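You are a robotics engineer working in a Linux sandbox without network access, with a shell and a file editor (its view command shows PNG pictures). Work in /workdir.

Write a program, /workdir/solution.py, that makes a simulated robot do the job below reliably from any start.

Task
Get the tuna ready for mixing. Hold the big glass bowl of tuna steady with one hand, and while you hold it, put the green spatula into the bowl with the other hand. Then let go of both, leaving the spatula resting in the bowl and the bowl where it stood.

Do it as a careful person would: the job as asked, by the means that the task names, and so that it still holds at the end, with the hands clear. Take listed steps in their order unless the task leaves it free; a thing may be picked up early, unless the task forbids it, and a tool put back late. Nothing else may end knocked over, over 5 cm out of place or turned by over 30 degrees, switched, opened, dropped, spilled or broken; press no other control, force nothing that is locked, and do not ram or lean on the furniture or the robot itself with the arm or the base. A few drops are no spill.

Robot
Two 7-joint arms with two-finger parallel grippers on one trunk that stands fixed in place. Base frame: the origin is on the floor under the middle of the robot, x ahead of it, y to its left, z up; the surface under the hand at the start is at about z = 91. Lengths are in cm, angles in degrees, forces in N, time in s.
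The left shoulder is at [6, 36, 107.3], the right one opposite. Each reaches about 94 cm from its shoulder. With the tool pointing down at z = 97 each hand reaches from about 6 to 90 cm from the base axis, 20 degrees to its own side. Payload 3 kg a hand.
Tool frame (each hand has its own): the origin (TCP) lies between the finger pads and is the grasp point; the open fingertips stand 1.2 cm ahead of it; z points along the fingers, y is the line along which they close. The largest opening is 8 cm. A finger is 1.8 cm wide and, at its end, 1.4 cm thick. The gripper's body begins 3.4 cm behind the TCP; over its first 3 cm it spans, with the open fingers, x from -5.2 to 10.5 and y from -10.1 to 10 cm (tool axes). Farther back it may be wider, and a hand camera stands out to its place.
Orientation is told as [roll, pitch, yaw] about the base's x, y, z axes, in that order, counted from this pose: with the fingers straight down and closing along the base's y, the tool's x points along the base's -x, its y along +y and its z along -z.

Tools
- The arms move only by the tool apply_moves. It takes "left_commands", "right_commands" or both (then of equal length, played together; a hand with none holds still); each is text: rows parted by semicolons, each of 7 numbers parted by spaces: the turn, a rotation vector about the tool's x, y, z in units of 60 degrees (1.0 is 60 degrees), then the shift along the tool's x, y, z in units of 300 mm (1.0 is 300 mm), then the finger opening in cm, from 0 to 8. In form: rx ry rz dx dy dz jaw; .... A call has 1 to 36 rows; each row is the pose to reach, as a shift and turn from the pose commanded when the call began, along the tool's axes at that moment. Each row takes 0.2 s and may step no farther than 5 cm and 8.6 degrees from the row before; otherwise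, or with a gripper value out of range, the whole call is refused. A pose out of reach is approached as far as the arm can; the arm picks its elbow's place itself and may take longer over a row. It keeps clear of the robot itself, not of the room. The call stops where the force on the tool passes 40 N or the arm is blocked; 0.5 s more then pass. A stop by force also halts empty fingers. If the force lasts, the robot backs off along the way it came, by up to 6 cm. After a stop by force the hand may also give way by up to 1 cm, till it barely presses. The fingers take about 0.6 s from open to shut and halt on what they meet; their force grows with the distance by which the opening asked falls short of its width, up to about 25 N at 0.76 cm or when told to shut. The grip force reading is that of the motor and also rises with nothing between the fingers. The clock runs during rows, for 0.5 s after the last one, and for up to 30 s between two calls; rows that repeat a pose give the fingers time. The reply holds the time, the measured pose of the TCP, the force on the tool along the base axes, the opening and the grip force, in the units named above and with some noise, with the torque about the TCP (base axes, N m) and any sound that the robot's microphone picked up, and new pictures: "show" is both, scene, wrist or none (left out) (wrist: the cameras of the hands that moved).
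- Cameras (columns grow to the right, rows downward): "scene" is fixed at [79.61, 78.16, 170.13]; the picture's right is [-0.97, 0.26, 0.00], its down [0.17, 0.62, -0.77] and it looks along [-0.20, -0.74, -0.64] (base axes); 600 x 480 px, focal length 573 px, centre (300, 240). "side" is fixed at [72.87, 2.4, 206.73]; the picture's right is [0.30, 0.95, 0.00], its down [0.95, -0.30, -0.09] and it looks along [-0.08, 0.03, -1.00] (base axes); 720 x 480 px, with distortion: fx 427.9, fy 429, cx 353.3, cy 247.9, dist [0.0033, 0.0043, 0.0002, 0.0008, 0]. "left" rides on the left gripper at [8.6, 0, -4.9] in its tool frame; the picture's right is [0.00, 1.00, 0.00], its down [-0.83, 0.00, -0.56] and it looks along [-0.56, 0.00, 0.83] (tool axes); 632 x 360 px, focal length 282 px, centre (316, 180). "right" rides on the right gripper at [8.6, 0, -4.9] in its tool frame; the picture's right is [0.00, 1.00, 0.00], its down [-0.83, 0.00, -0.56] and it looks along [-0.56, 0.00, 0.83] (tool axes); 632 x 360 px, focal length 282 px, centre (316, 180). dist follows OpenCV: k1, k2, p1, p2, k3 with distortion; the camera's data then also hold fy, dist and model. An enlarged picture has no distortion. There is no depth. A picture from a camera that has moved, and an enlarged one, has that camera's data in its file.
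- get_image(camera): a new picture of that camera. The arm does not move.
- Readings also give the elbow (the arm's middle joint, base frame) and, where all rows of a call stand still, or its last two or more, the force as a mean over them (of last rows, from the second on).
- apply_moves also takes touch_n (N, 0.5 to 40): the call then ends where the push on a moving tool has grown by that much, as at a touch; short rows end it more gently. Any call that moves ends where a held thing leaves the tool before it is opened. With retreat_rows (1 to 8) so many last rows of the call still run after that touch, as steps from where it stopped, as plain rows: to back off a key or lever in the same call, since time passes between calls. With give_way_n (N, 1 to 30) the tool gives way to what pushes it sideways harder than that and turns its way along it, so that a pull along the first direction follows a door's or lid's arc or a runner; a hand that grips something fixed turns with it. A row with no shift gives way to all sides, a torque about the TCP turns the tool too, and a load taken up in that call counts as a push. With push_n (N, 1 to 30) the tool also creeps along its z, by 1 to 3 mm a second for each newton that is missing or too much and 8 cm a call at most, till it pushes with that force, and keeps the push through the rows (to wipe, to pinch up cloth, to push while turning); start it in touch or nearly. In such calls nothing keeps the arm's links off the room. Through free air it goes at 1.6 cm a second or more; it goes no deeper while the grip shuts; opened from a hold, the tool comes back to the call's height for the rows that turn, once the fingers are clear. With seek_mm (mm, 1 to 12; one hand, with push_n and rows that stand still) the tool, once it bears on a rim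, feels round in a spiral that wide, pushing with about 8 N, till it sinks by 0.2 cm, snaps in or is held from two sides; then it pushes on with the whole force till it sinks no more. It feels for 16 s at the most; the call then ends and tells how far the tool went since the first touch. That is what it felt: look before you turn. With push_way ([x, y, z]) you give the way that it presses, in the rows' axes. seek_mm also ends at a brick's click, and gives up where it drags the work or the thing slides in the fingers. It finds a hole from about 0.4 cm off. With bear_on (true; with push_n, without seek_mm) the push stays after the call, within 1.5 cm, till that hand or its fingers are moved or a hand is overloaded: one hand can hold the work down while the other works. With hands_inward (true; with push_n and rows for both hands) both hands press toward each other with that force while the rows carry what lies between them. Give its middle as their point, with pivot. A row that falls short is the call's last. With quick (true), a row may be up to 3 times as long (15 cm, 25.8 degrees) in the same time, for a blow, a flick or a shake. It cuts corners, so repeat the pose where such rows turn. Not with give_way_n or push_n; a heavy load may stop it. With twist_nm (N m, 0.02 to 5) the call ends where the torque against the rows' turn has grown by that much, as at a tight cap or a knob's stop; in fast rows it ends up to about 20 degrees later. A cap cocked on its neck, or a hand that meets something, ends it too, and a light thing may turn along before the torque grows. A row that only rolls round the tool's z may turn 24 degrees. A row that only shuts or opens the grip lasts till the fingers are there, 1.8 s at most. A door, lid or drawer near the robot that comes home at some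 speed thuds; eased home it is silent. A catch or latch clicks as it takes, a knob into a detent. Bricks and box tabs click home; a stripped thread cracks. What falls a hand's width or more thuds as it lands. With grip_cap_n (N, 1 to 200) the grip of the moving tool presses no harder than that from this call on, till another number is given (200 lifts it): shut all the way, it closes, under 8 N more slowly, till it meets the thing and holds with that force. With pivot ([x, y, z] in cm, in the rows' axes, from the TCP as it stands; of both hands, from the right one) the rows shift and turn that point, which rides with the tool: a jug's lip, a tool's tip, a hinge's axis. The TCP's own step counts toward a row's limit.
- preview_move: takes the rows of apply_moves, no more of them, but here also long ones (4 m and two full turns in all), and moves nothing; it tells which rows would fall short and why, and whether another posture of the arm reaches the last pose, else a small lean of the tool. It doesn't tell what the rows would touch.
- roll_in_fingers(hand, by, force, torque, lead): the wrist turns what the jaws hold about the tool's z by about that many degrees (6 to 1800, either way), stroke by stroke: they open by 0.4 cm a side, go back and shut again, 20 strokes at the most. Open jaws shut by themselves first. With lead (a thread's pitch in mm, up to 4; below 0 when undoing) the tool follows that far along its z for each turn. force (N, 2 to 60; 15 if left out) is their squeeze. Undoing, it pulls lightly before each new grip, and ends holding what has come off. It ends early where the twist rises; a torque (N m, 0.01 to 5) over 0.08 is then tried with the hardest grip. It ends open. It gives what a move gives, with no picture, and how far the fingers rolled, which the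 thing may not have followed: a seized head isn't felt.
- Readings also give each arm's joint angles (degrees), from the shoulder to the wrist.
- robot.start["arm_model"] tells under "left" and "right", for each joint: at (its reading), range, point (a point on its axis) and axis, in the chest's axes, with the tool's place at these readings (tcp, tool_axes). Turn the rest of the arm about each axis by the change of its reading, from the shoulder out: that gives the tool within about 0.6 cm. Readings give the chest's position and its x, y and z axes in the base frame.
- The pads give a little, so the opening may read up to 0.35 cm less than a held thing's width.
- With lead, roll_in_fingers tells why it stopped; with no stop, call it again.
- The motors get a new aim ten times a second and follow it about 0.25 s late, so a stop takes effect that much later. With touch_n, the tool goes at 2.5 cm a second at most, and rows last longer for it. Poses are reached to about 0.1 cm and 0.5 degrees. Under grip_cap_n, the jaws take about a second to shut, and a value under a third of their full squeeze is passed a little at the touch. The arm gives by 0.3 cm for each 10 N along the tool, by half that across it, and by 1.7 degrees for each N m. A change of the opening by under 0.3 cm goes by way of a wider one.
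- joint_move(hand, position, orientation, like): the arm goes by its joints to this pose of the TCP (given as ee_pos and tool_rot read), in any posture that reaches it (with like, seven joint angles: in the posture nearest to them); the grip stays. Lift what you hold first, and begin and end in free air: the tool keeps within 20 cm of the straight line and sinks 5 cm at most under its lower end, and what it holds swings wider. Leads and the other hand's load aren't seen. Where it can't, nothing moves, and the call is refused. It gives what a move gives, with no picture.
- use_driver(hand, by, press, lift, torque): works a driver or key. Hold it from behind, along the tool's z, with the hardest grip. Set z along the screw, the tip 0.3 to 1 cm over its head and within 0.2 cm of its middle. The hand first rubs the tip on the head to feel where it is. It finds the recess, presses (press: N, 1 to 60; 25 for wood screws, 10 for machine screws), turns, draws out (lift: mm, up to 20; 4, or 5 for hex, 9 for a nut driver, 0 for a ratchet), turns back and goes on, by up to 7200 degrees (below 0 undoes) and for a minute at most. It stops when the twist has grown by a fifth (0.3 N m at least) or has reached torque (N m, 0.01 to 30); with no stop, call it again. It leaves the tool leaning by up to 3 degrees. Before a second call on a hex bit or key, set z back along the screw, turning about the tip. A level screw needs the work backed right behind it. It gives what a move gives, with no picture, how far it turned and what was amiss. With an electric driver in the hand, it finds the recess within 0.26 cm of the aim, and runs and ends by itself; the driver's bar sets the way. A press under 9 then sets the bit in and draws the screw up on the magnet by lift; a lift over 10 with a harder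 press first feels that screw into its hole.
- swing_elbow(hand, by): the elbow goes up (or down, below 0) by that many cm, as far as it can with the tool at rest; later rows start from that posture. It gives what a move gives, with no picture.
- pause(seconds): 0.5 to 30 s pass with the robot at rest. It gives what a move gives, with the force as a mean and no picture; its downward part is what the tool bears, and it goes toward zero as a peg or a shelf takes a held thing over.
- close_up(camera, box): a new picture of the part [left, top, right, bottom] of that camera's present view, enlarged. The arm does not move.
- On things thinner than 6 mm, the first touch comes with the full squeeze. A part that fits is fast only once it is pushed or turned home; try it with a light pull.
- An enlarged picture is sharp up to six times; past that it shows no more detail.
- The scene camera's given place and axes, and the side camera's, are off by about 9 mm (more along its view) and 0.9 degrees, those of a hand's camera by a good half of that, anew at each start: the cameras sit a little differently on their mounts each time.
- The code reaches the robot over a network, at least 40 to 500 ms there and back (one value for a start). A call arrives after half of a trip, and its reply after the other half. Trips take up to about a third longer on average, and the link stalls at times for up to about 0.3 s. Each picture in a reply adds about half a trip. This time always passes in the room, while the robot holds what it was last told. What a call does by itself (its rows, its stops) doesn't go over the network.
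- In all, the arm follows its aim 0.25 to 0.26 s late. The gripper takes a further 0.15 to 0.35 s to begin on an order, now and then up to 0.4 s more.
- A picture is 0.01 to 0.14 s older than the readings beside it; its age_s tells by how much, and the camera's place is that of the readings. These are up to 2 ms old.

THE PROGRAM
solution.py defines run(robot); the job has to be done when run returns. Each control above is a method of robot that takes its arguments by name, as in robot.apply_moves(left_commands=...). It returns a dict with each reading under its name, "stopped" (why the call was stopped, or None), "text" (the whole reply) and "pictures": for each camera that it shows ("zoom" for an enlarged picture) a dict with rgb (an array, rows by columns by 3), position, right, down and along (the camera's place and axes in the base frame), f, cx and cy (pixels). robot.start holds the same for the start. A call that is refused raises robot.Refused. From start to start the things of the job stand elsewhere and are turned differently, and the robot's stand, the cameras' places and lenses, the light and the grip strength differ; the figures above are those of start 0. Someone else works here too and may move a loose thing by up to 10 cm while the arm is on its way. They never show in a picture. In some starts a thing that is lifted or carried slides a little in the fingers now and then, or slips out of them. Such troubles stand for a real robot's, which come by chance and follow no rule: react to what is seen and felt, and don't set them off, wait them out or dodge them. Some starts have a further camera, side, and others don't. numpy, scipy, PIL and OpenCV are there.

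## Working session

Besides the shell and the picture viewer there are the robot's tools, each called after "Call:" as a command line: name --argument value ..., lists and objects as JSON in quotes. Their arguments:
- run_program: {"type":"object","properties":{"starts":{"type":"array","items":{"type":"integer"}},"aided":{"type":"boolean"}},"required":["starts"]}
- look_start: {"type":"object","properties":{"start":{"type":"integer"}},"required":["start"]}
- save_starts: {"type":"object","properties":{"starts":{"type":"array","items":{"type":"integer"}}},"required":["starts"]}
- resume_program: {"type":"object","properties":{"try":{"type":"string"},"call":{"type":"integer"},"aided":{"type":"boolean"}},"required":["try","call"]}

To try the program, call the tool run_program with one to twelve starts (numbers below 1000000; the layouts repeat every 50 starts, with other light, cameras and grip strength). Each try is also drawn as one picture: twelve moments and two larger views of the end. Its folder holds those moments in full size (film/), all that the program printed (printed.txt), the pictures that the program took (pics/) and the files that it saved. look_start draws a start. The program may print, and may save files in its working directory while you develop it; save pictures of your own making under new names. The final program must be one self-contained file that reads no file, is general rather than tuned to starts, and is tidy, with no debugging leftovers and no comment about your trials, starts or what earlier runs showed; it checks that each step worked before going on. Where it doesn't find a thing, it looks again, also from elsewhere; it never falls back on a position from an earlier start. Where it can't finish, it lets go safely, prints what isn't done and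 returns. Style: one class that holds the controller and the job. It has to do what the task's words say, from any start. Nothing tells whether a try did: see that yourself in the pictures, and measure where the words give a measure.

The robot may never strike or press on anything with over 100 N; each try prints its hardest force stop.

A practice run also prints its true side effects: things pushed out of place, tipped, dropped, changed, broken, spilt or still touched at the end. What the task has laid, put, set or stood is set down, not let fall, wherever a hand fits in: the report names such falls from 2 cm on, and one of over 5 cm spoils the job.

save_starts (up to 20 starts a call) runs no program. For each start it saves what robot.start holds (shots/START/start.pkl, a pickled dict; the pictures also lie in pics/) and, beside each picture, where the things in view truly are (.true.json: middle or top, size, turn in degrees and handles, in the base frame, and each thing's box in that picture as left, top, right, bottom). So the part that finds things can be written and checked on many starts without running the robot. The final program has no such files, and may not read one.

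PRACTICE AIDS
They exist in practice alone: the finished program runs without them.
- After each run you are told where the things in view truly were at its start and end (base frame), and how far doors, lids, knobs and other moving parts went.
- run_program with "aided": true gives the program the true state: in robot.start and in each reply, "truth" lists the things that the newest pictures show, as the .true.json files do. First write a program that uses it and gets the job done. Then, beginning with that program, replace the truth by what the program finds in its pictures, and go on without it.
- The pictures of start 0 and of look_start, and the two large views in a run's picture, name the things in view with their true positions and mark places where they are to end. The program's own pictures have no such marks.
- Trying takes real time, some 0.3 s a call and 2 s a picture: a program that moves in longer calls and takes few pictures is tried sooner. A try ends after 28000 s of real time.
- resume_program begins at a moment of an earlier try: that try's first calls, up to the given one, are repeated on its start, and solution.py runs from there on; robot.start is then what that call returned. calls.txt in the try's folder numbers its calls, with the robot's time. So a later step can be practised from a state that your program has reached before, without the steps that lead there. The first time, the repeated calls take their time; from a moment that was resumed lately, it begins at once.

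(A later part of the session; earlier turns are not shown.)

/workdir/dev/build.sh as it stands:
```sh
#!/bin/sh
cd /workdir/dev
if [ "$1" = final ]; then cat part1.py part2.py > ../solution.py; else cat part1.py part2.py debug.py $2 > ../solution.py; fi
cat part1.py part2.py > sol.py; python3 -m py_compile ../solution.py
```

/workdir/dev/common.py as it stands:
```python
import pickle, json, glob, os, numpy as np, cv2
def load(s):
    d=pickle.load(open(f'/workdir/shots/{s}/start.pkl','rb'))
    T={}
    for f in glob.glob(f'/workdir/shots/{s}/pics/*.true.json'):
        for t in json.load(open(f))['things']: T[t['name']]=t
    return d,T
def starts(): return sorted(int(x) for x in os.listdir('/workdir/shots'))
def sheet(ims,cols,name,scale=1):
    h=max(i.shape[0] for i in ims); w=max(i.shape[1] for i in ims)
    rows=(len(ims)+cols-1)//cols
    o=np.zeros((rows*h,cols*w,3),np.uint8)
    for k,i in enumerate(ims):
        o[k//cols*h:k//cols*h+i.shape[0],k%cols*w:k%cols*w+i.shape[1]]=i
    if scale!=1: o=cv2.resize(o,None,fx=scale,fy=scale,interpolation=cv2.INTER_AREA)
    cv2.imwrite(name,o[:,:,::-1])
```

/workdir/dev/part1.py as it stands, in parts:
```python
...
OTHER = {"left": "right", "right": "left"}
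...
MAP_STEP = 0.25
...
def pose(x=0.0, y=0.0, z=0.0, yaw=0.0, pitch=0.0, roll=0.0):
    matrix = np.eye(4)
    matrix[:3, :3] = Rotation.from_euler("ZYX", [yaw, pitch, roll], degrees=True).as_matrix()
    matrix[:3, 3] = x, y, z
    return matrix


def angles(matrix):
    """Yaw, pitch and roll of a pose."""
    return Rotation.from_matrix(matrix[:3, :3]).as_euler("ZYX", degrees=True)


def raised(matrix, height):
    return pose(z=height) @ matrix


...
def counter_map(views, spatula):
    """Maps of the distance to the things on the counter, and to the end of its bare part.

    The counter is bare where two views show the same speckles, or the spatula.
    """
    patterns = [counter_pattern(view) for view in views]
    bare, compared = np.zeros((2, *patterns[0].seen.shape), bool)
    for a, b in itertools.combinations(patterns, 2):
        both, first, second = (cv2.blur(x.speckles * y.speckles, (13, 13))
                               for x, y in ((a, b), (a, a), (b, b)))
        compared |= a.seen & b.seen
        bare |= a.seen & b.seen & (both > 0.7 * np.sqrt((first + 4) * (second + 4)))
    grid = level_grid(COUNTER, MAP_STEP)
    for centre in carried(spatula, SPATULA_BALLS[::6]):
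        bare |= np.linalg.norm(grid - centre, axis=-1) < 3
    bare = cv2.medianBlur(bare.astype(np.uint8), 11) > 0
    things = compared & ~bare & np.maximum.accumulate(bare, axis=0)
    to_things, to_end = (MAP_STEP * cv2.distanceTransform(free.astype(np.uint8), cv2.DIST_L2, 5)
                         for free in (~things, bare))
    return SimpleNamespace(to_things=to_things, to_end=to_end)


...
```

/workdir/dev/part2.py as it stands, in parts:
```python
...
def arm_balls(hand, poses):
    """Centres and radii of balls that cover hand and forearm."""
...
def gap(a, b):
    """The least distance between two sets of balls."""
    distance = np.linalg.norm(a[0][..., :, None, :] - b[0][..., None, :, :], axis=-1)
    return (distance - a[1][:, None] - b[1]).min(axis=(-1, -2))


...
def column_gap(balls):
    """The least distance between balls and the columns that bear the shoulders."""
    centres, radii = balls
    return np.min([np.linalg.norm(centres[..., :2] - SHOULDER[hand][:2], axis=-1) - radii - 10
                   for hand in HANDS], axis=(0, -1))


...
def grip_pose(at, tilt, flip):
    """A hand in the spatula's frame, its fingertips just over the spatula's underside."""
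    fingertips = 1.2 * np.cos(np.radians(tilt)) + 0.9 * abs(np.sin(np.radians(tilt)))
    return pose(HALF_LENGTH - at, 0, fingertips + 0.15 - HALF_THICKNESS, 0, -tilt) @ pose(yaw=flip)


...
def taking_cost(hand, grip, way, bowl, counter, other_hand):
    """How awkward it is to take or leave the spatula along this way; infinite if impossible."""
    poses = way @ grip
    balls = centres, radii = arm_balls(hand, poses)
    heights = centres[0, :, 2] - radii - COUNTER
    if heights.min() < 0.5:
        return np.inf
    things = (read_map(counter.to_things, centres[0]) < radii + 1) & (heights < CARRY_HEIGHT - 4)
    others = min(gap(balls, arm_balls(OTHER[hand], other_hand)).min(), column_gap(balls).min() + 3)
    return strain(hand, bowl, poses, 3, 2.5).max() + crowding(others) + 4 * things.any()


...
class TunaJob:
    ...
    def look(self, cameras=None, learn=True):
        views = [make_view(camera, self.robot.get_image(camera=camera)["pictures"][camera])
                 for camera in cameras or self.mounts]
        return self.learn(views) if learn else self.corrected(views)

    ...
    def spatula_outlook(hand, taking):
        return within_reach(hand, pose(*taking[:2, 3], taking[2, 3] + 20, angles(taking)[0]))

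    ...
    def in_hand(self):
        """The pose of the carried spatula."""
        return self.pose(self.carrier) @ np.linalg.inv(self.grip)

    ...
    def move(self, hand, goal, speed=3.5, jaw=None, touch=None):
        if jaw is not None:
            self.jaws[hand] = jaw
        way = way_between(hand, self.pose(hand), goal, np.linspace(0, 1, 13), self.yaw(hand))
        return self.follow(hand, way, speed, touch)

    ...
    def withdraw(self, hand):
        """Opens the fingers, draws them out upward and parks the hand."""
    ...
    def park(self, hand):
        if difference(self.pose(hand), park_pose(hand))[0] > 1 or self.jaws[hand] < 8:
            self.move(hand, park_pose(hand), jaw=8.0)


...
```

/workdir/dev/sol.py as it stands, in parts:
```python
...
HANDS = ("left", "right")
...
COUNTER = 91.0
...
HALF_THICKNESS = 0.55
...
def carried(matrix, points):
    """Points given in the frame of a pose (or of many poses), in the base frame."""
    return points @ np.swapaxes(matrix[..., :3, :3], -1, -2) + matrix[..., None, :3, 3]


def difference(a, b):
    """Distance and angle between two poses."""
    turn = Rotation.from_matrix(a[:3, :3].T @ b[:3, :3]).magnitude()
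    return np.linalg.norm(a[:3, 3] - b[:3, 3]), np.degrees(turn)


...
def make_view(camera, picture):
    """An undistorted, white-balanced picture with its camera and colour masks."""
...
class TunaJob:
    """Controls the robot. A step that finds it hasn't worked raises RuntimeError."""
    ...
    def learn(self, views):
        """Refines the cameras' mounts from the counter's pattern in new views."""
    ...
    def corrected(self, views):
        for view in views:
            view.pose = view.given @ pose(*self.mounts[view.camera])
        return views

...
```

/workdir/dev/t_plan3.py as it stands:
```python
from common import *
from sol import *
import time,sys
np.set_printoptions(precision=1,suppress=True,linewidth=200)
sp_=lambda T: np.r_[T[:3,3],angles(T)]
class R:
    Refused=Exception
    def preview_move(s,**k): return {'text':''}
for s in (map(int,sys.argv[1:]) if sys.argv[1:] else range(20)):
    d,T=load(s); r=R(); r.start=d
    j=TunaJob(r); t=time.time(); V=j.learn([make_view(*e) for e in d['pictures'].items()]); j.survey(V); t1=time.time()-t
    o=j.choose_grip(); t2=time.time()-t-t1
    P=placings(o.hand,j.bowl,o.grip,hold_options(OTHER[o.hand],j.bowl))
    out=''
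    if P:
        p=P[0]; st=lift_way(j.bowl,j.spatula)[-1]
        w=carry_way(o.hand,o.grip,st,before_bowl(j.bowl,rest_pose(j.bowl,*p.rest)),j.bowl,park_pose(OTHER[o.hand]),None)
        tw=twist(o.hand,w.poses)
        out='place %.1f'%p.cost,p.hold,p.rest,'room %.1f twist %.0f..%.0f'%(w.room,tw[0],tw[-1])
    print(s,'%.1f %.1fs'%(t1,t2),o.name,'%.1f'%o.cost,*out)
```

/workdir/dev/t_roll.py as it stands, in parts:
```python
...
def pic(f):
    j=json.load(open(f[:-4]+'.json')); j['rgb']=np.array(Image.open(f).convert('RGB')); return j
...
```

View /workdir/view/bare.png

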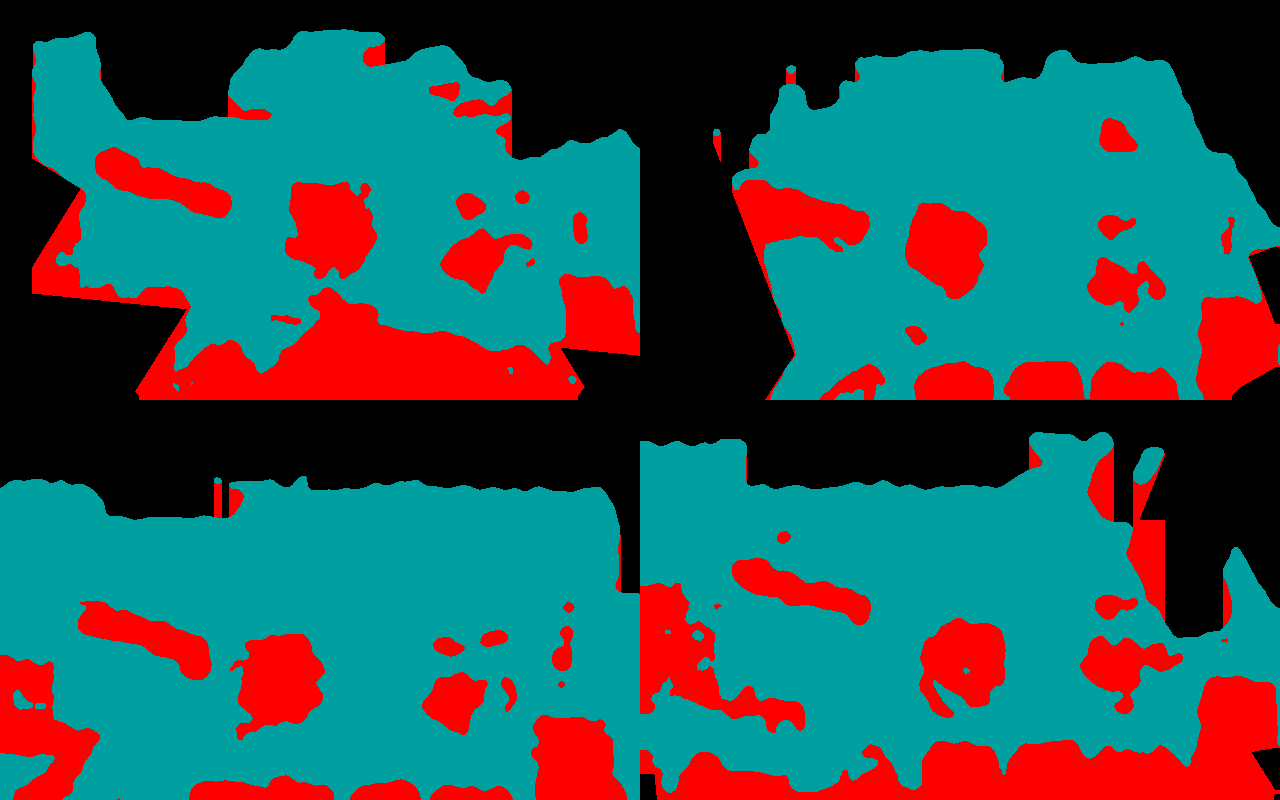

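```bash
cd /workdir/dev && python3 - <<'E'
p=open('part1.py').read()
p=p.replace("things = compared & ~bare & np.maximum.accumulate(bare, axis=0)","past_edge = np.cumsum(bare, axis=0) * MAP_STEP > 12\n    things = compared & past_edge & ~bare")
open('part1.py','w').write(p)
q=open('part2.py').read()
q=q.replace("others = min(gap(balls, arm_balls(OTHER[hand], other_hand)).min(), column_gap(balls).min() + 3)","others = gap(balls, arm_balls(OTHER[hand], other_hand)).min()")
open('part2.py','w').write(q)
E
./build.sh dev; python3 t_plan3.py
```

```text
0 1.4 0.7s ('right', 23, (20, 0)) 0.0 place 0.0 [140   0   0] [-120.    20.    19.5] room 24.5 twist -33..16
1 1.2 0.2s ('left', 23, (35, 180)) 3.9 place 1.9 [-130  180    0] [150.   12.   19.5] room 22.2 twist 19..-133
2 1.3 2.1s ('right', 23, (20, 0)) 0.0 place 0.0 [80  0  0] [-90.   20.   19.5] room 14.7 twist 1..40
3 1.4 1.4s ('left', 23, (10, 0)) 1.4 place 0.0 [-100    0    0] [130.   20.   19.5] room 16.8 twist -6..10
4 1.4 2.1s ('left', 23, (35, 180)) 2.0 place 0.0 [-70   0   0] [150.   20.   19.5] room 14.6 twist 69..-121
5 1.2 1.6s ('right', 23, (20, 0)) 0.0 place 0.0 [100   0   0] [-100.    20.    19.5] room 17.9 twist -18..36
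6 1.3 1.4s ('left', 20.5, (20, 0)) 2.5 place 0.0 [-100    0    0] [110.  20.  17.] room 19.2 twist 9..-16
7 1.4 0.8s ('right', 23, (5, 180)) 5.5 place 3.5 [100 180 -20] [-160.    20.    19.5] room 24.7 twist -47..135
8 1.4 1.1s ('left', 23, (35, 180)) 2.4 place 0.4 [-110  180    0] [160.   20.   19.5] room 22.2 twist -5..-130
9 1.2 0.7s ('right', 23, (20, 0)) 0.0 place 0.0 [140   0   0] [-120.    20.    19.5] room 24.1 twist -3..16
10 0.9 1.7s ('right', 23, (20, 0)) 0.0 place 0.0 [100   0   0] [-90.   20.   19.5] room 10.0 twist 12..49
11 1.3 1.0s ('right', 23, (5, 180)) 5.2 place 3.1 [110   0   0] [-160.    12.    19.5] room 8.0 twist 9..124
12 1.4 0.9s ('right', 23, (20, 0)) 0.0 place 0.0 [120   0   0] [-120.    20.    19.5] room 19.4 twist 41..9
13 1.2 1.7s ('right', 23, (20, 0)) 0.0 place 0.0 [90  0  0] [-90.   20.   19.5] room 10.4 twist -33..47
14 1.1 0.7s ('left', 23, (20, 180)) 3.3 place 2.1 [-110    0    0] [150.   16.   19.5] room 16.2 twist 59..-138
15 1.2 0.7s ('left', 23, (20, 0)) 0.0 place 0.0 [-130  180    0] [140.   20.   19.5] room 26.0 twist -100..18
16 1.2 1.3s ('left', 23, (35, 180)) 2.0 place 0.0 [-100    0    0] [160.   20.   19.5] room 26.6 twist 7..-123
17 1.4 0.2s ('left', 23, (35, 180)) 3.9 place 1.9 [-130  180    0] [150.   12.   19.5] room 23.1 twist -64..-133
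18 1.2 1.3s ('left', 23, (20, 0)) 0.0 place 0.0 [-100    0    0] [100.   20.   19.5] room 15.2 twist -50..-35
19 1.3 0.4s ('right', 23, (20, 0)) 2.4 place 2.4 [140   0  10] [-140.    12.    19.5] room 10.7 twist -1..-17
```

```bash
cd /workdir/dev && cat > debug.py <<'E'


# ================= development logging =================
import time as _time, traceback as _tb, builtins as _b
np.set_printoptions(precision=2, suppress=True, linewidth=250)
_LOG = open('log.txt', 'w')
def _p(*a): _b.print(*a, file=_LOG, flush=True)
def print(*a): _b.print(*a); _p(*a)
class _Spy:
    def __init__(s, r):
        s.r = r; s.start = r.start; s.Refused = r.Refused; s.T = {}; s.n = 0; s.t = 0; s.see(r.start)
        if NO_SIDE:
            s.start = dict(r.start); s.start['pictures'] = {k: v for k, v in r.start['pictures'].items() if k != 'side'}
    def see(s, o):
        s.t = o.get('time', s.t)
        for t in o.get('truth', []):
            if t['name'] in ('glass mixing bowl', 'green spatula'):
                old = s.T.get(t['name']); s.T[t['name']] = t
    def __getattr__(s, k):
        def f(**a):
            s.n += 1
            try: o = getattr(s.r, k)(**a)
            except s.r.Refused as e: _p('   REFUSED', k, e); raise
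            s.see(o)
            if k == 'preview_move' and 'every row is in reach' not in o['text']: _p('   preview', o['text'][:400])
            if k == 'apply_moves':
                extra = [l for l in o['text'].split('\n') if not l.startswith(('left_', 'right_', 'chest', 'time', 'left joints', 'right joints')) and 'changed by as much' not in l]
                if extra: _p('   call', s.n, 't', s.t, extra)
            return o
        return f
def _sp(T): return np.r_[T[:3, 3], angles(T)]
class Dev(TunaJob):
    def tr(s, n):
        t = s.robot.T.get(n); return t and (t['centre'], t['yaw'], t['tilt'])
    def log(s, *a): _p('[%d %.0fs]' % (s.robot.n, s.robot.t), *a)
    def hand(s, h): return h, _sp(s.pose(h)), 'w', s.readings[h + '_gripper_width'], s.readings[h + '_grip_force'], 'F', s.readings[h + '_ft_force'], 'M', s.readings[h + '_torque']
    def survey(s, v):
        super().survey(v); s.log('survey bowl', s.bowl, s.tr('glass mixing bowl'), 'spat', _sp(s.spatula), s.tr('green spatula'))
    def refine_bowl(s, v):
        try: super().refine_bowl(v)
        finally: s.log('bowl', s.bowl, s.tr('glass mixing bowl'))
    def refine_spatula(s, v):
        try: super().refine_spatula(v)
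        finally: s.log('spat', _sp(s.spatula), s.tr('green spatula'), 'agreed %.2f' % _LAST[0].agreed)
    def check_grip(s, *a):
        try: super().check_grip(*a)
        finally: s.log('grip', _sp(s.grip), 'spat', _sp(s.in_hand()), s.tr('green spatula'), 'agreed %.2f' % _LAST[0].agreed)
    def choose_grip(s):
        p = super().choose_grip(); s.log('option', p.name, round(float(p.cost), 1)); return p
    def take_hold(s, h, w):
        s.log('hold', h, w, 'spat', _sp(s.in_hand())); super().take_hold(h, w)
    def lay_aside(s):
        s.log('lay aside'); super().lay_aside()
    def set_jaws(s, h, o, **k):
        s.log('before jaws', o, k, *s.hand(h)) if s.carrier == h or (s.set_down and s.holder and h != s.holder) else None
        super().set_jaws(h, o, **k)
        if (s.carrier == h or s.set_down) and s.robot.T and TRUTH_LOOK: s.robot.get_image(camera=h); s.log('   true', s.tr('green spatula'))
        elif o == 0: s.log('jaws', o, *s.hand(h), s.readings[h + '_joint angles'])
_LAST = [None]; _fit = fit_spatula
def fit_spatula(*a):
    _LAST[0] = _fit(*a); return _LAST[0]
NO_SIDE = False; TRUTH_LOOK = True; JOB = Dev
def run(robot):
    t = _time.process_time(); j = JOB(_Spy(robot)); j.run(); _p('cpu %.1f' % (_time.process_time() - t))
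E
./build.sh dev
```

```text
(no output)
```

Call:
run_program --starts '[1,3,7,11]' --aided true

```text
start 1: the program ran to its end; ended at 101 s after 65 calls; force stops 0; side effects: none; picture: runs/008_start1/film.png
truly, at the start (base frame, cm): glass mixing bowl middle [90.1, -14.8, 96.3], turned 97.0 degrees; green spatula middle [40.2, 7.1, 91.5], turned 109.0 degrees; mayonnaise spoon middle [75.0, 32.0, 91.9], turned -82.0 degrees
truly, at the end (base frame, cm): glass mixing bowl middle [90.0, -14.8, 96.3], turned 97.0 degrees; green spatula middle [84.2, -11.9, 99.9], turned -33.0 degrees
truly, parts that move: base unit drawer slides from 0 (shut) to 475 (open) mm: 0 at the start, 0 to 0 on the way, 0 at the end; head of the pepper mill turns from 0 (shut) to 360 (open) degrees: 0 at the start, 0 to 0 on the way, 0 at the end; grind nut of the pepper mill turns from 0 (shut) to 270 (open) degrees: 135 at the start, 135 to 135 on the way, 135 at the end
Done: the spatula rests in the bowl and both hands are clear.

start 3: the program ran to its end; ended at 84 s after 63 calls; force stops 0; side effects: none; picture: runs/008_start3/film.png
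truly, at the start (base frame, cm): glass mixing bowl middle [80.4, -3.8, 96.3], turned -11.0 degrees; green spatula middle [47.1, 34.6, 91.5], turned -42.0 degrees; mayonnaise spoon middle [75.0, 42.0, 91.9], turned -82.0 degrees; tub of fresh mayonnaise middle [87.0, 35.0, 95.1], turned -90.0 degrees
truly, at the end (base frame, cm): glass mixing bowl middle [80.4, -3.9, 96.3], turned -11.0 degrees; green spatula middle [78.0, 2.5, 99.9], turned -71.0 degrees
truly, parts that move: top base unit drawer slides from 0 (shut) to 475 (open) mm: 0 at the start, 0 to 0 on the way, 0 at the end; second base unit drawer slides from 0 (shut) to 475 (open) mm: 0 at the start, 0 to 0 on the way, 0 at the end; head of the pepper mill turns from 0 (shut) to 360 (open) degrees: 0 at the start, 0 to 0 on the way, 0 at the end; grind nut of the pepper mill turns from 0 (shut) to 270 (open) degrees: 135 at the start, 135 to 135 on the way, 135 at the end; base unit drawer slides from 0 (shut) to 475 (open) mm: 0 at the start, 0 to 0 on the way, 0 at the end
Done: the spatula rests in the bowl and both hands are clear.

start 7: the program ran to its end; ended at 187 s after 111 calls; force stops 0; side effects: none; picture: runs/008_start7/film.png
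truly, at the start (base frame, cm): glass mixing bowl middle [84.8, -7.7, 96.3], turned 94.0 degrees; green spatula middle [55.9, -11.8, 91.5], turned -157.0 degrees; pepper mill middle [72.8, -43.8, 94.1], turned -17.0 degrees; head of the pepper mill middle [68.6, -57.4, 94.1], turned to 0.0 degrees (shut 0.0, open 360.0); grind nut of the pepper mill middle [67.6, -60.6, 94.1], turned to 135.0 degrees (shut 0.0, open 270.0)
truly, at the end (base frame, cm): glass mixing bowl middle [84.7, -7.7, 96.3], turned 93.0 degrees; green spatula middle [78.6, -10.0, 99.8], turned 20.0 degrees
truly, parts that move: head of the pepper mill turns from 0 (shut) to 360 (open) degrees: 0 at the start, 0 to 0 on the way, 0 at the end; grind nut of the pepper mill turns from 0 (shut) to 270 (open) degrees: 135 at the start, 135 to 135 on the way, 135 at the end; base unit drawer slides from 0 (shut) to 475 (open) mm: 0 at the start, 0 to 0 on the way, 0 at the end
Looking again: the spatula has slipped out of the fingers
Looking again: the spatula has slipped out of the fingers
Done: the spatula rests in the bowl and both hands are clear.

start 11: the program ran to its end; ended at 426 s after 346 calls; force stops 0; side effects: none; picture: runs/008_start11/film.png
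truly, at the start (base frame, cm): glass mixing bowl middle [82.7, 2.2, 96.3], turned 25.0 degrees; green spatula middle [37.9, 24.1, 91.5], turned -58.0 degrees; mayonnaise spoon middle [70.0, 42.0, 91.9], turned -82.0 degrees; tub of fresh mayonnaise middle [82.0, 35.0, 95.1], turned -90.0 degrees
truly, at the end (base frame, cm): glass mixing bowl middle [83.4, 3.8, 96.3], turned 29.0 degrees; green spatula middle [59.3, -12.3, 91.5], turned -1.0 degrees; grind nut of the pepper mill middle [62.6, -50.6, 94.1], turned to 135.0 degrees (shut 0.0, open 270.0); head of the pepper mill middle [63.6, -47.4, 94.1], turned to 0.0 degrees (shut 0.0, open 360.0)
truly, parts that move: top base unit drawer slides from 0 (shut) to 475 (open) mm: 0 at the start, 0 to 0 on the way, 0 at the end; base unit drawer slides from 0 (shut) to 475 (open) mm: 0 at the start, 0 to 0 on the way, 0 at the end; head of the pepper mill turns from 0 (shut) to 360 (open) degrees: 0 at the start, 0 to 0 on the way, 0 at the end; grind nut of the pepper mill turns from 0 (shut) to 270 (open) degrees: 135 at the start, 135 to 135 on the way, 135 at the end
Looking again: the right hand met something on its way
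Looking again: the right hand met something on its way
Looking again: the right hand met something on its way
Looking again: the right hand met something on its way
Looking again: the right hand met something on its way
Looking again: the right hand met something on its way
Looking again: the right hand met something on its way
Looking again: the right hand met something on its way
Looking again: the right hand met something on its way
Looking again: the right hand met something on its way
Not done: the spatula hasn't been set down in the bowl.
```

```bash
cd /workdir/runs; ls 008_start11; head -40 008_start11/log.txt | cut -c1-260; echo; cat 008_start7/log.txt | cut -c1-260
```

```text
calls.txt
film
film.png
log.txt
pics
printed.txt
solution.py
[0 0s] survey bowl [82.75  2.56] ([82.7, 2.2, 96.3], 25.0, 0) spat [ 38.06  24.1   91.55 -57.98   0.     0.  ] ([37.9, 24.1, 91.5], -58.0, 0)
[1 0s] option ('right', 23, (5, 180)) 5.2
[6 10s] spat [ 38.06  24.11  91.55 -57.27   0.     0.  ] ([37.9, 24.1, 91.5], -58.0, 0) agreed 1.00
[9 16s] spat [ 37.76  24.5   91.55 -57.42   0.     0.  ] ([37.9, 24.1, 91.5], -58.0, 0) agreed 1.00
[13 22s] spat [ 37.6   24.73  91.55 -57.44   0.     0.  ] ([37.9, 24.1, 91.5], -58.0, 0) agreed 1.00
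[14 24s] jaws 0 right [ 32.92  32.17  92.41 123.     4.7    0.2 ] w 2.13 43.2 F [-0.2, 0.1, 0.0] M [-0.06, 0.0, -0.01] [51.4, 46.9, 26.0, 73.8, -24.2, 67.5, -42.2]
[16 25s] grip [  -8.12    0.01    0.91 -179.37   -0.71    0.15] spat [ 37.19  25.3   94.32 -57.63  -5.21   0.01] ([37.8, 24.2, 93.5], -58.0, 1) agreed 1.00
[18 28s] grip [  -7.54    0.01    1.05 -179.41   -2.72    0.13] spat [ 36.97  25.74 104.76 -57.59  -7.72   0.01] ([37.9, 24.1, 103.9], -58.0, 0) agreed 1.00
[20 33s] hold left [110   0   0] spat [ 56.6   -7.05 106.9   19.9    7.88   0.05]
[24 38s] bowl [82.56  2.31] ([82.7, 2.2, 96.3], 25.0, 0)
[28 41s] bowl [82.56  2.19] ([82.7, 2.2, 96.3], 25.0, 0)
[32 44s] bowl [82.56  2.25] ([82.7, 2.2, 96.3], 25.0, 0)
[34 51s] jaws 0 left [  78.46   13.52  101.06 -161.      0.4    14.1 ] w 0.49 21.3 F [-2.5, -1.9, 0.2] M [-0.11, -0.15, -0.31] [20.6, 37.4, -7.9, 75.7, 18.8, 60.2, -154.8]
[38 51s] grip [ -7.78   0.04   0.97 179.82  -2.44   0.04] spat [ 56.79  -6.93 106.87  20.68   8.16   0.06] ([58.1, -6.6, 105.5], 20.0, 16) agreed 1.00
Looking again: the right hand met something on its way
[46 56s] survey bowl [82.56  2.25] ([83.1, 2.5, 96.3], 27.0, 0) spat [ 37.6   24.73  91.55 -57.44   0.     0.  ] ([58.0, -6.9, 105.3], 19.0, 16)
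[52 69s] hold left [110   0   0] spat [ 56.56  -7.25 106.82  19.98   8.06   0.06]
[56 74s] bowl [83.    2.63] ([83.1, 2.5, 96.3], 27.0, 0)
[60 77s] bowl [83.    2.63] ([83.1, 2.5, 96.3], 27.0, 0)
[64 80s] bowl [83.06  2.63] ([83.1, 2.5, 96.3], 27.0, 0)
[66 88s] jaws 0 left [  79.03   13.86  101.03 -160.4    -0.1    14.1 ] w 0.44 20.0 F [0.7, -2.0, 1.8] M [-0.14, -0.04, -0.03] [21.1, 38.8, -9.5, 73.4, 20.1, 61.7, -154.9]
[70 88s] grip [ -7.6    0.05   1.03 179.38  -3.86  -0.08] spat [ 56.4   -7.25 106.97  20.43   6.54  -0.01] ([57.8, -6.9, 105.4], 19.0, 16) agreed 1.00
Looking again: the right hand met something on its way
[78 92s] survey bowl [83.06  2.63] ([83.2, 2.7, 96.3], 28.0, 0) spat [ 37.6   24.73  91.55 -57.44   0.     0.  ] ([58.5, -6.5, 105.0], 19.0, 18)
[84 106s] hold left [110   0   0] spat [ 59.1  -11.15 106.92  30.02   7.94   0.1 ]
[88 110s] bowl [83.12  2.88] ([83.2, 2.7, 96.3], 28.0, 0)
[92 114s] bowl [83.12  2.82] ([83.2, 2.7, 96.3], 28.0, 0)
[96 118s] bowl [83.12  2.82] ([83.2, 2.7, 96.3], 28.0, 0)
[98 125s] jaws 0 left [  79.03   14.08  101.07 -159.9    -0.4    14.4 ] w 0.46 19.9 F [0.1, -2.0, 1.4] M [-0.07, 0.0, 0.05] [21.7, 38.7, -10.6, 73.7, 21.3, 61.8, -155.2]
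[102 125s] grip [ -7.63   0.12   1.17 178.74  -2.7   -0.13] spat [ 59.04 -11.21 106.59  30.58   9.1    0.08] ([60.3, -10.6, 105.2], 29.0, 18) agreed 1.00
Looking again: the right hand met something on its way
[110 129s] survey bowl [83.12  2.82] ([83.3, 3.0, 96.3], 28.0, 0) spat [ 37.6   24.73  91.55 -57.44   0.     0.  ] ([60.7, -10.3, 105.4], 28.0, 17)
[116 143s] hold left [110   0   0] spat [ 59.17 -11.03 106.85  29.98   7.8   -0.05]
[120 147s] bowl [83.24  3.07] ([83.3, 3.0, 96.3], 28.0, 0)
[124 150s] bowl [83.18  3.07] ([83.3, 3.0, 96.3], 28.0, 0)
[128 154s] bowl [83.24  3.07] ([83.3, 3.0, 96.3], 28.0, 0)
[130 162s] jaws 0 left [  79.17   14.29  101.02 -159.7    -0.2    14.3 ] w 0.46 20.1 F [0.7, -1.8, -0.3] M [-0.21, 0.0, 0.25] [21.8, 38.9, -11.0, 73.6, 21.4, 61.8, -155.2]
[134 162s] grip [ -7.59   0.12   1.16 178.4   -2.4   -0.16] spat [ 59.13 -10.98 106.79  30.33   8.11  -0.03] ([60.5, -10.4, 105.4], 28.0, 17) agreed 0.99
Looking again: the right hand met something on its way
[142 166s] survey bowl [83.24  3.07] ([83.2, 3.1, 96.3], 28.0, 0) spat [ 37.6   24.73  91.55 -57.44   0.     0.  ] ([60.8, -10.2, 105.2], 28.0, 18)

[0 0s] survey bowl [84.38 -7.75] ([84.8, -7.7, 96.3], 94.0, 0) spat [  55.64  -11.65   91.55 -156.53    0.      0.  ] ([55.9, -11.8, 91.5], -157.0, 0)
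[1 0s] option ('right', 23, (5, 180)) 5.5
[6 9s] spat [  55.64  -11.82   91.55 -156.98    0.      0.  ] ([55.9, -11.8, 91.5], -157.0, 0) agreed 0.99
[9 16s] spat [  56.02  -11.7    91.55 -156.8     0.      0.  ] ([55.9, -11.8, 91.5], -157.0, 0) agreed 1.00
[13 22s] spat [  55.96  -11.72   91.55 -156.82    0.      0.  ] ([55.9, -11.8, 91.5], -157.0, 0) agreed 1.00
[14 25s] jaws 0 right [64.33 -8.08 92.4  22.9   5.1  -0.1 ] w 2.17 35.9 F [0.7, -0.3, 0.2] M [-0.04, -0.02, 0.04] [15.1, 29.3, 11.9, 99.3, -6.7, 57.3, 6.8]
[16 26s] grip [  -8.15   -0.07    3.14 -179.86   -3.42   -0.07] spat [  56.44  -11.42   92.55 -157.34   -8.51    0.05] ([56.0, -11.7, 91.5], -157.0, 0) agreed 1.00
   call 17 t 27.9 ['stopped in row 1 (right hand): the held thing left the tool; the commanded pose is now the measured one']
Looking again: the spatula has slipped out of the fingers
[25 39s] survey bowl [84.63 -7.69] ([84.8, -7.7, 96.3], 94.0, 0) spat [  55.76  -11.49   91.55 -157.21    0.      0.  ] ([56.0, -11.7, 91.5], -157.0, 0)
[26 39s] option ('right', 23, (5, 180)) 5.8
[30 49s] spat [  55.82  -11.51   91.55 -157.59    0.      0.  ] ([56.0, -11.7, 91.5], -157.0, 0) agreed 1.00
[33 55s] spat [  56.38  -11.35   91.55 -157.39    0.      0.  ] ([56.0, -11.7, 91.5], -157.0, 0) agreed 1.00
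[37 61s] spat [  56.55  -11.27   91.55 -157.46    0.      0.  ] ([56.0, -11.7, 91.5], -157.0, 0) agreed 1.00
[38 65s] jaws 0 right [64.81 -7.79 92.39 22.6   5.   -0.4 ] w 2.16 35.7 F [0.1, 0.0, 0.2] M [0.0, -0.02, 0.0] [15.5, 30.2, 11.7, 97.8, -7.0, 57.7, 7.3]
Looking again: the spatula has slipped out of the fingers
[47 78s] survey bowl [84.69 -7.69] ([84.8, -7.7, 96.3], 94.0, 0) spat [  55.8   -11.55   91.55 -155.97    0.      0.  ] ([56.1, -11.7, 91.5], -156.0, 0)
[48 78s] option ('right', 23, (5, 180)) 5.8
[52 86s] spat [  55.79  -11.58   91.55 -156.45    0.      0.  ] ([56.1, -11.7, 91.5], -156.0, 0) agreed 1.00
[55 93s] spat [  56.31  -11.43   91.55 -156.13    0.      0.  ] ([56.1, -11.7, 91.5], -156.0, 0) agreed 1.00
[59 100s] spat [  56.42  -11.4    91.55 -156.33    0.      0.  ] ([56.1, -11.7, 91.5], -156.0, 0) agreed 1.00
[60 103s] jaws 0 right [64.54 -7.79 92.44 23.9   4.8  -0.3 ] w 2.13 36.2 F [0.5, 0.3, -0.4] M [0.02, -0.02, 0.03] [15.5, 29.7, 11.8, 98.7, -7.1, 57.2, 6.2]
[62 104s] grip [ -8.25   0.09   0.9  179.98  -0.91  -0.3 ] spat [  56.93  -11.05   94.44 -156.18   -5.61    0.  ] ([56.0, -11.6, 93.6], -155.0, 1) agreed 1.00
[64 107s] grip [ -8.24   0.09   0.99 179.85  -1.48  -0.34] spat [  56.97  -11.17  104.72 -155.94   -6.48   -0.26] ([56.1, -11.7, 103.9], -155.0, 0) agreed 1.00
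[67 116s] hold left [110 180 -10] spat [ 59.14 -17.09 107.94  19.86  12.02  -0.11]
[71 121s] bowl [84.63 -7.69] ([84.8, -7.7, 96.3], 94.0, 0)
[75 125s] bowl [84.63 -7.69] ([84.8, -7.7, 96.3], 94.0, 0)
[79 130s] bowl [84.63 -7.69] ([84.8, -7.7, 96.3], 94.0, 0)
[81 138s] jaws 0 left [ 80.55   3.58 101.07  22.8   -9.2  -14.3 ] w 0.57 21.6 F [2.4, -2.1, 0.1] M [0.01, -0.04, 0.27] [26.7, 44.8, -5.8, 65.6, 9.4, 53.4, 40.2]
[85 138s] grip [ -9.05  -0.1    0.8  179.7    7.61  -1.4 ] spat [ 59.35 -16.76 106.53  20.35  21.21  -1.14] ([59.6, -16.8, 106.3], 20.0, 21) agreed 0.99
[92 151s] grip [  -9.06   -0.07    0.82 -179.81   10.26    0.45] spat [ 78.24 -10.18 102.18  19.58  22.86   1.46] ([78.6, -10.2, 102.0], 19.0, 22) agreed 0.99
[93 155s] before jaws 0 {'force': 3, 'rows': 10} right [  70.67  -12.82  105.28 -159.8    -9.8     0.2 ] w 2.12 35.6 F [0.0, 0.4, -0.9] M [-0.02, 0.07, -0.02]
[95 157s]    true ([78.4, -10.1, 100.3], 19.0, 26)
[96 160s] before jaws 5.0 {} right [  70.74  -12.79  104.55 -159.9    -9.8     0.2 ] w 2.25 4.2 F [-0.7, -0.3, 0.7] M [0.0, -0.01, 0.02]
[98 162s]    true ([78.6, -10.0, 99.8], 20.0, 24)
[104 176s]    true ([78.6, -10.0, 99.8], 20.0, 24)
[111 186s] survey bowl [84.63 -7.62] ([84.7, -7.7, 96.3], 93.0, 0) spat [ 77.92  -9.94 100.02  19.51  23.78 169.34] ([78.6, -10.0, 99.8], 20.0, 24)
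Done: the spatula rests in the bowl and both hands are clear.
cpu 14.5
```

View /workdir/runs/008_start11/film.png

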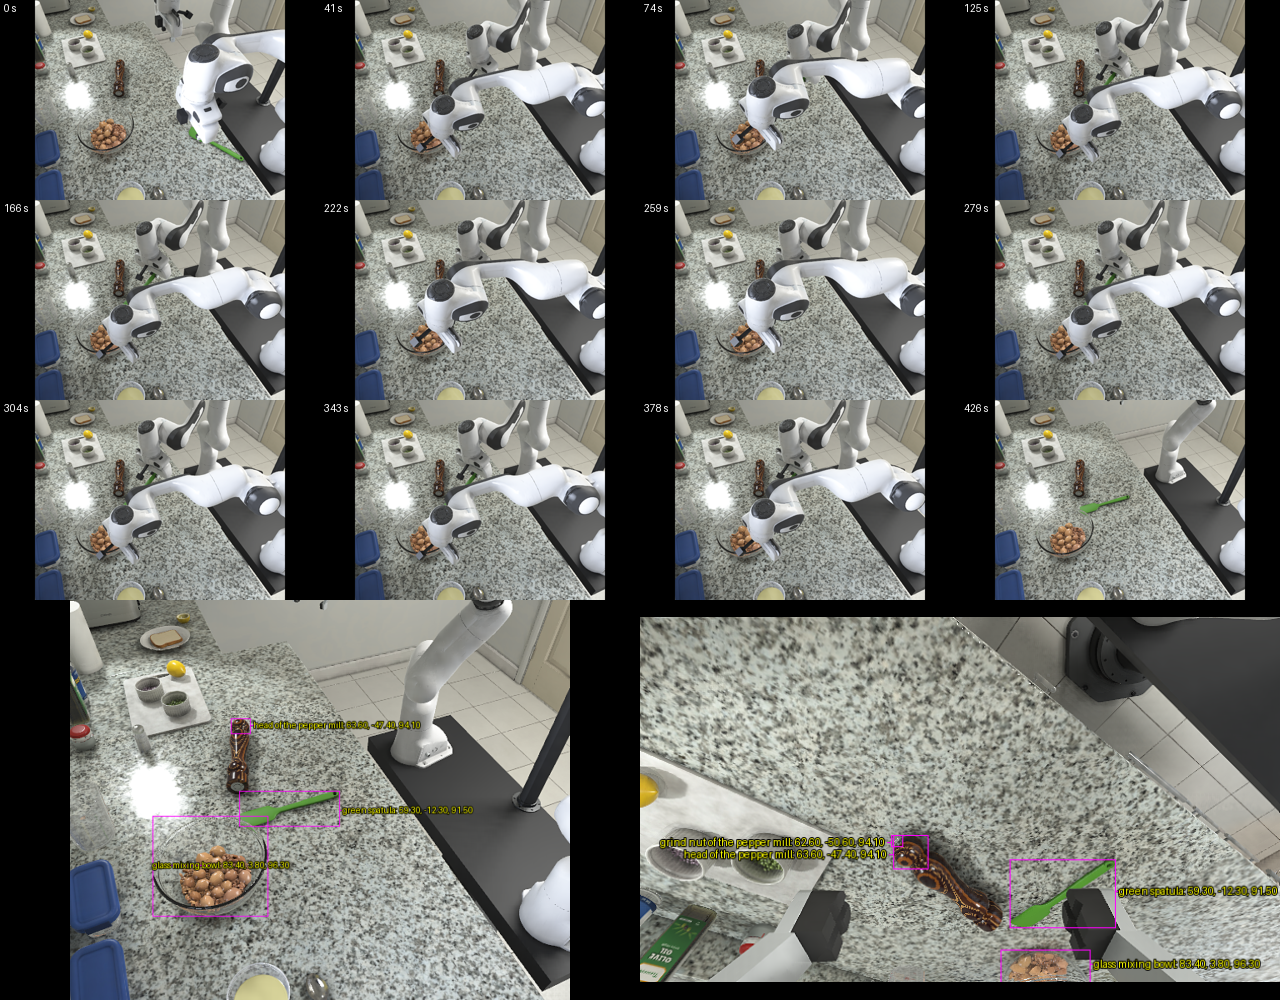

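```bash
cd /workdir/dev && ls ../runs/008_start11/pics | head -50 | grep png | tr '\n' ' '; ls ../runs/008_start7/pics | grep png | head -40 | tr '\n' ' '; python3 - <<'E'
from common import *
from PIL import Image
L=lambda r,n: np.array(Image.open(f'/workdir/runs/{r}/pics/{n}.png').convert('RGB'))
import glob
def pick(r,nums): return [np.array(Image.open(f).convert('RGB')) for f in sorted(glob.glob(f'/workdir/runs/{r}/pics/*.png')) if int(os.path.basename(f)[:3]) in nums]
sheet(pick('008_start11',[35,36,37,38,39])[:4]+pick('008_start7',[13,14,16,17])[:2],2,'/workdir/view/a.png',0.9)
E
```

```text
000_left.png 000_right.png 000_scene.png 000_side.png 005_right.png 006_scene.png 007_side.png 011_right.png 016_right.png 019_right.png 022_right.png 027_left.png 028_scene.png 029_side.png 031_left.png 032_scene.png 033_side.png 035_left.png 036_scene.png 037_side.png 041_scene.png 042_right.png 043_left.png 044_side.png 049_scene.png 000_left.png 000_right.png 000_scene.png 000_side.png 005_right.png 006_scene.png 007_side.png 011_right.png 016_right.png 020_right.png 028_scene.png 029_right.png 030_left.png 031_side.png 035_right.png 036_scene.png 037_side.png 041_right.png 046_right.png 055_scene.png 056_right.png 057_left.png 058_side.png 062_right.png 063_scene.png 064_side.png 068_right.png 073_right.png 077_right.png 079_right.png 086_left.png 087_scene.png 088_side.png 090_left.png 091_scene.png 092_side.png 094_left.png 095_scene.png 096_side.png 100_scene.png 
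```

View /workdir/view/a.png

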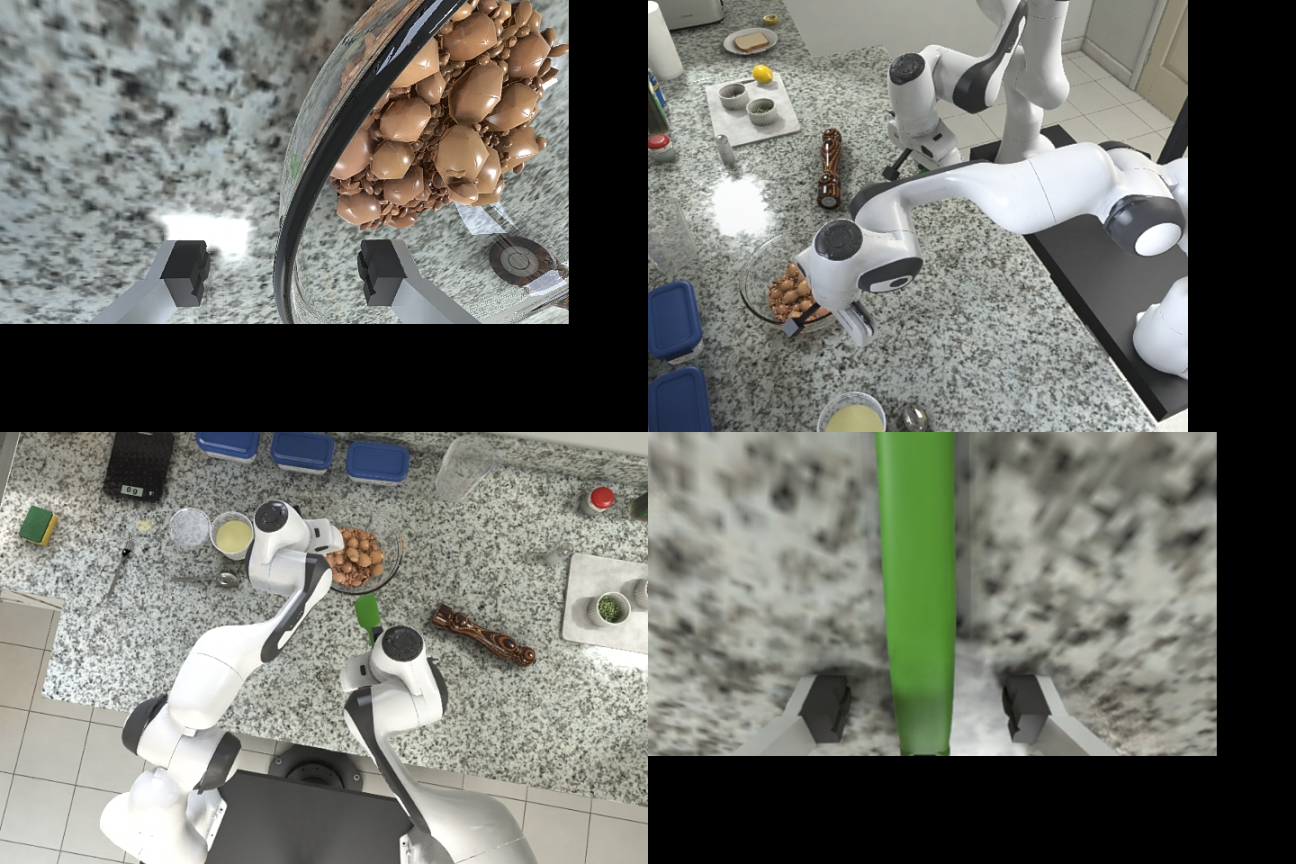

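```bash
cd /workdir/dev && cat ../runs/008_start7/calls.txt | head -24 | cut -c1-150; cat > collect.py <<'E'
from t_roll import *
from sol import TunaJob
import pickle,re
out=[]
for run in sorted(os.listdir('/workdir/runs')):
    s=int(run.split('start')[1])
    if not os.path.exists(f'/workdir/shots/{s}'): continue
    d,T=load(s); sp=T['green spatula']; S=pose(*sp['centre'][:2],COUNTER+HALF_THICKNESS,sp['yaw'])
    fs=sorted(glob.glob(f'/workdir/runs/{run}/pics/*.png')); cam=lambda f: os.path.basename(f)[4:-4]
    class R: start=d
    j=TunaJob(R); j.learn([make_view(cam(f),pic(f)) for f in fs if os.path.basename(f).startswith('000')])
    keep=[]
    for f in fs:
        if cam(f) not in HANDS or os.path.basename(f).startswith('000'): continue
        v=make_view(cam(f),pic(f)); j.learn([v])
        fit=fit_spatula([v],S,(2,2,0,8,0,0))
        dist=np.linalg.norm(v.pose[:3,3]-carried(S,np.array([[-5.,0,0]]))[0])
        if fit.agreed>0.9 and dist<32 and difference(fit.pose,S)[0]<1.2:
            keep.append((f,v))
            if v.pose[2,3]<99.5: break
    j.corrected([v for _,v in keep])
    print(run,[(os.path.basename(f),round(v.pose[2,3]-91,1)) for f,v in keep])
    if keep: out.append((run,S,[SimpleNamespace(f=f,pose=v.pose,focal=v.focal,centre=v.centre,size=v.size,outlines=v.outlines) for f,v in keep]))
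pickle.dump(out,open('shape_data.pkl','wb'))
E
python3 collect.py
```

```text
1 2.3 s preview_move
2 6.2 s apply_moves
3 9.1 s apply_moves
4 9.6 s get_image
5 10.0 s get_image
6 10.4 s get_image
7 13.2 s apply_moves
8 15.6 s apply_moves
9 15.9 s get_image
10 18.2 s apply_moves
11 21.1 s apply_moves
12 22.2 s apply_moves
13 22.5 s get_image
14 25.2 s apply_moves
15 26.4 s apply_moves
16 26.7 s get_image
17 27.9 s apply_moves
18 30.1 s apply_moves
19 32.1 s apply_moves
20 34.9 s apply_moves
21 39.4 s apply_moves
22 39.8 s get_image
23 40.2 s get_image
24 40.6 s get_image
002_start0 []
003_start0 [('049_left.png', np.float64(26.7)), ('050_left.png', np.float64(6.8))]
004_start0 []
007_start0 [('020_left.png', np.float64(26.7)), ('024_left.png', np.float64(8.3))]
007_start1 [('021_left.png', np.float64(26.4)), ('025_left.png', np.float64(8.2))]
007_start2 [('022_right.png', np.float64(26.7)), ('026_right.png', np.float64(8.8)), ('031_right.png', np.float64(3.7))]
007_start3 [('020_left.png', np.float64(25.9)), ('024_left.png', np.float64(9.3)), ('040_left.png', np.float64(25.9)), ('044_left.png', np.float64(9.2)), ('061_left.png', np.float64(25.8)), ('065_left.png', np.float64(9.4)), ('082_left.png', np.float64(25.7)), ('086_left.png', np.float64(9.4)), ('091_left.png', np.float64(4.4))]
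008_start1 [('005_left.png', np.float64(26.5)), ('011_left.png', np.float64(14.7)), ('016_left.png', np.float64(10.5)), ('020_left.png', np.float64(12.5))]
008_start11 [('005_right.png', np.float64(26.7)), ('011_right.png', np.float64(11.4)), ('016_right.png', np.float64(7.4))]
008_start3 [('005_left.png', np.float64(25.9)), ('010_left.png', np.float64(8.3))]
008_start7 [('005_right.png', np.float64(26.4)), ('011_right.png', np.float64(11.1)), ('016_right.png', np.float64(7.1))]
```

```bash
cd /workdir/dev && cat > x_shape.py <<'E'

class Shape(Dev):
    def run(s):
        views = s.learn([make_view(*e) for e in s.robot.start["pictures"].items()]); s.survey(views)
        S = s.spatula; h = 'right'; s.park('left')
        s.move(h, s.spatula_outlook(h, S @ grip_pose(18, 0, 0)), jaw=8.0); s.look()
        P = []
        for x in (-10, -3, 4, 10):
            P.append(S @ pose(x=x, y=-3, z=3.5, yaw=-90))
        for x in (10, 3, -4, -11):
            P.append(S @ pose(x=x, y=3, z=4.5, yaw=-90, pitch=-12))
        for x, z in ((-9, 3), (-3, 3), (4, 4), (10, 5)):
            P.append(S @ pose(x=x, z=z))
        for x, z in ((6, 5), (0, 4), (-7, 3), (-14, 3)):
            P.append(S @ pose(x=x, z=z, yaw=180))
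        for p in P:
            if difference(s.pose(h), p)[1] > 40: s.move(h, raised(s.pose(h), 5)); s.move(h, raised(p, 5))
            s.move(h, p); s.look([h])
        s.withdraw(h)
JOB = Shape
E
./build.sh dev x_shape.py
```

```text
(no output)
```

Call:
run_program --starts '[5,9]' --aided true

```text
start 5: the program ran to its end; ended at 67 s after 49 calls; force stops 0; side effects: none; picture: runs/009_start5/film.png
truly, at the start (base frame, cm): glass mixing bowl middle [78.7, -2.8, 96.3], turned -157.0 degrees; green spatula middle [47.8, 3.5, 91.5], turned 67.0 degrees; mayonnaise spoon middle [75.0, 42.0, 91.9], turned -82.0 degrees
truly, at the end (base frame, cm): glass mixing bowl middle [78.7, -2.8, 96.3], turned -157.0 degrees; green spatula middle [47.8, 3.5, 91.5], turned 67.0 degrees
truly, parts that move: base unit drawer slides from 0 (shut) to 475 (open) mm: 0 at the start, 0 to 0 on the way, 0 at the end; top base unit drawer slides from 0 (shut) to 475 (open) mm: 0 at the start, 0 to 0 on the way, 0 at the end; head of the pepper mill turns from 0 (shut) to 360 (open) degrees: 0 at the start, 0 to 0 on the way, 0 at the end; grind nut of the pepper mill turns from 0 (shut) to 270 (open) degrees: 135 at the start, 135 to 135 on the way, 135 at the end

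start 9: the program ran to its end; ended at 65 s after 49 calls; force stops 0; side effects: none; picture: runs/009_start9/film.png
truly, at the start (base frame, cm): glass mixing bowl middle [86.3, -7.6, 96.3], turned 124.0 degrees; green spatula middle [45.0, 0.0, 91.5], turned 80.0 degrees; pepper mill middle [72.8, -38.8, 94.1], turned -17.0 degrees; mayonnaise spoon middle [75.0, 37.0, 91.9], turned -82.0 degrees; head of the pepper mill middle [68.6, -52.4, 94.1], turned to 0.0 degrees (shut 0.0, open 360.0)
truly, at the end (base frame, cm): glass mixing bowl middle [86.3, -7.6, 96.3], turned 124.0 degrees; green spatula middle [45.0, 0.0, 91.5], turned 80.0 degrees; grind nut of the pepper mill middle [67.6, -55.6, 94.1], turned to 135.0 degrees (shut 0.0, open 270.0)
truly, parts that move: head of the pepper mill turns from 0 (shut) to 360 (open) degrees: 0 at the start, 0 to 0 on the way, 0 at the end; base unit drawer slides from 0 (shut) to 475 (open) mm: 0 at the start, 0 to 0 on the way, 0 at the end; top base unit drawer slides from 0 (shut) to 475 (open) mm: 0 at the start, 0 to 0 on the way, 0 at the end; grind nut of the pepper mill turns from 0 (shut) to 270 (open) degrees: 135 at the start, 135 to 135 on the way, 135 at the end
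```

```bash
cd /workdir/dev && python3 - <<'E'
from common import *
from PIL import Image
fs=sorted(glob.glob('/workdir/runs/009_start5/pics/*_right.png'))[2:]
sheet([np.array(Image.open(f).convert('RGB')) for f in fs],4,'/workdir/view/a.png',0.6)
E
```

```text
(no output)
```

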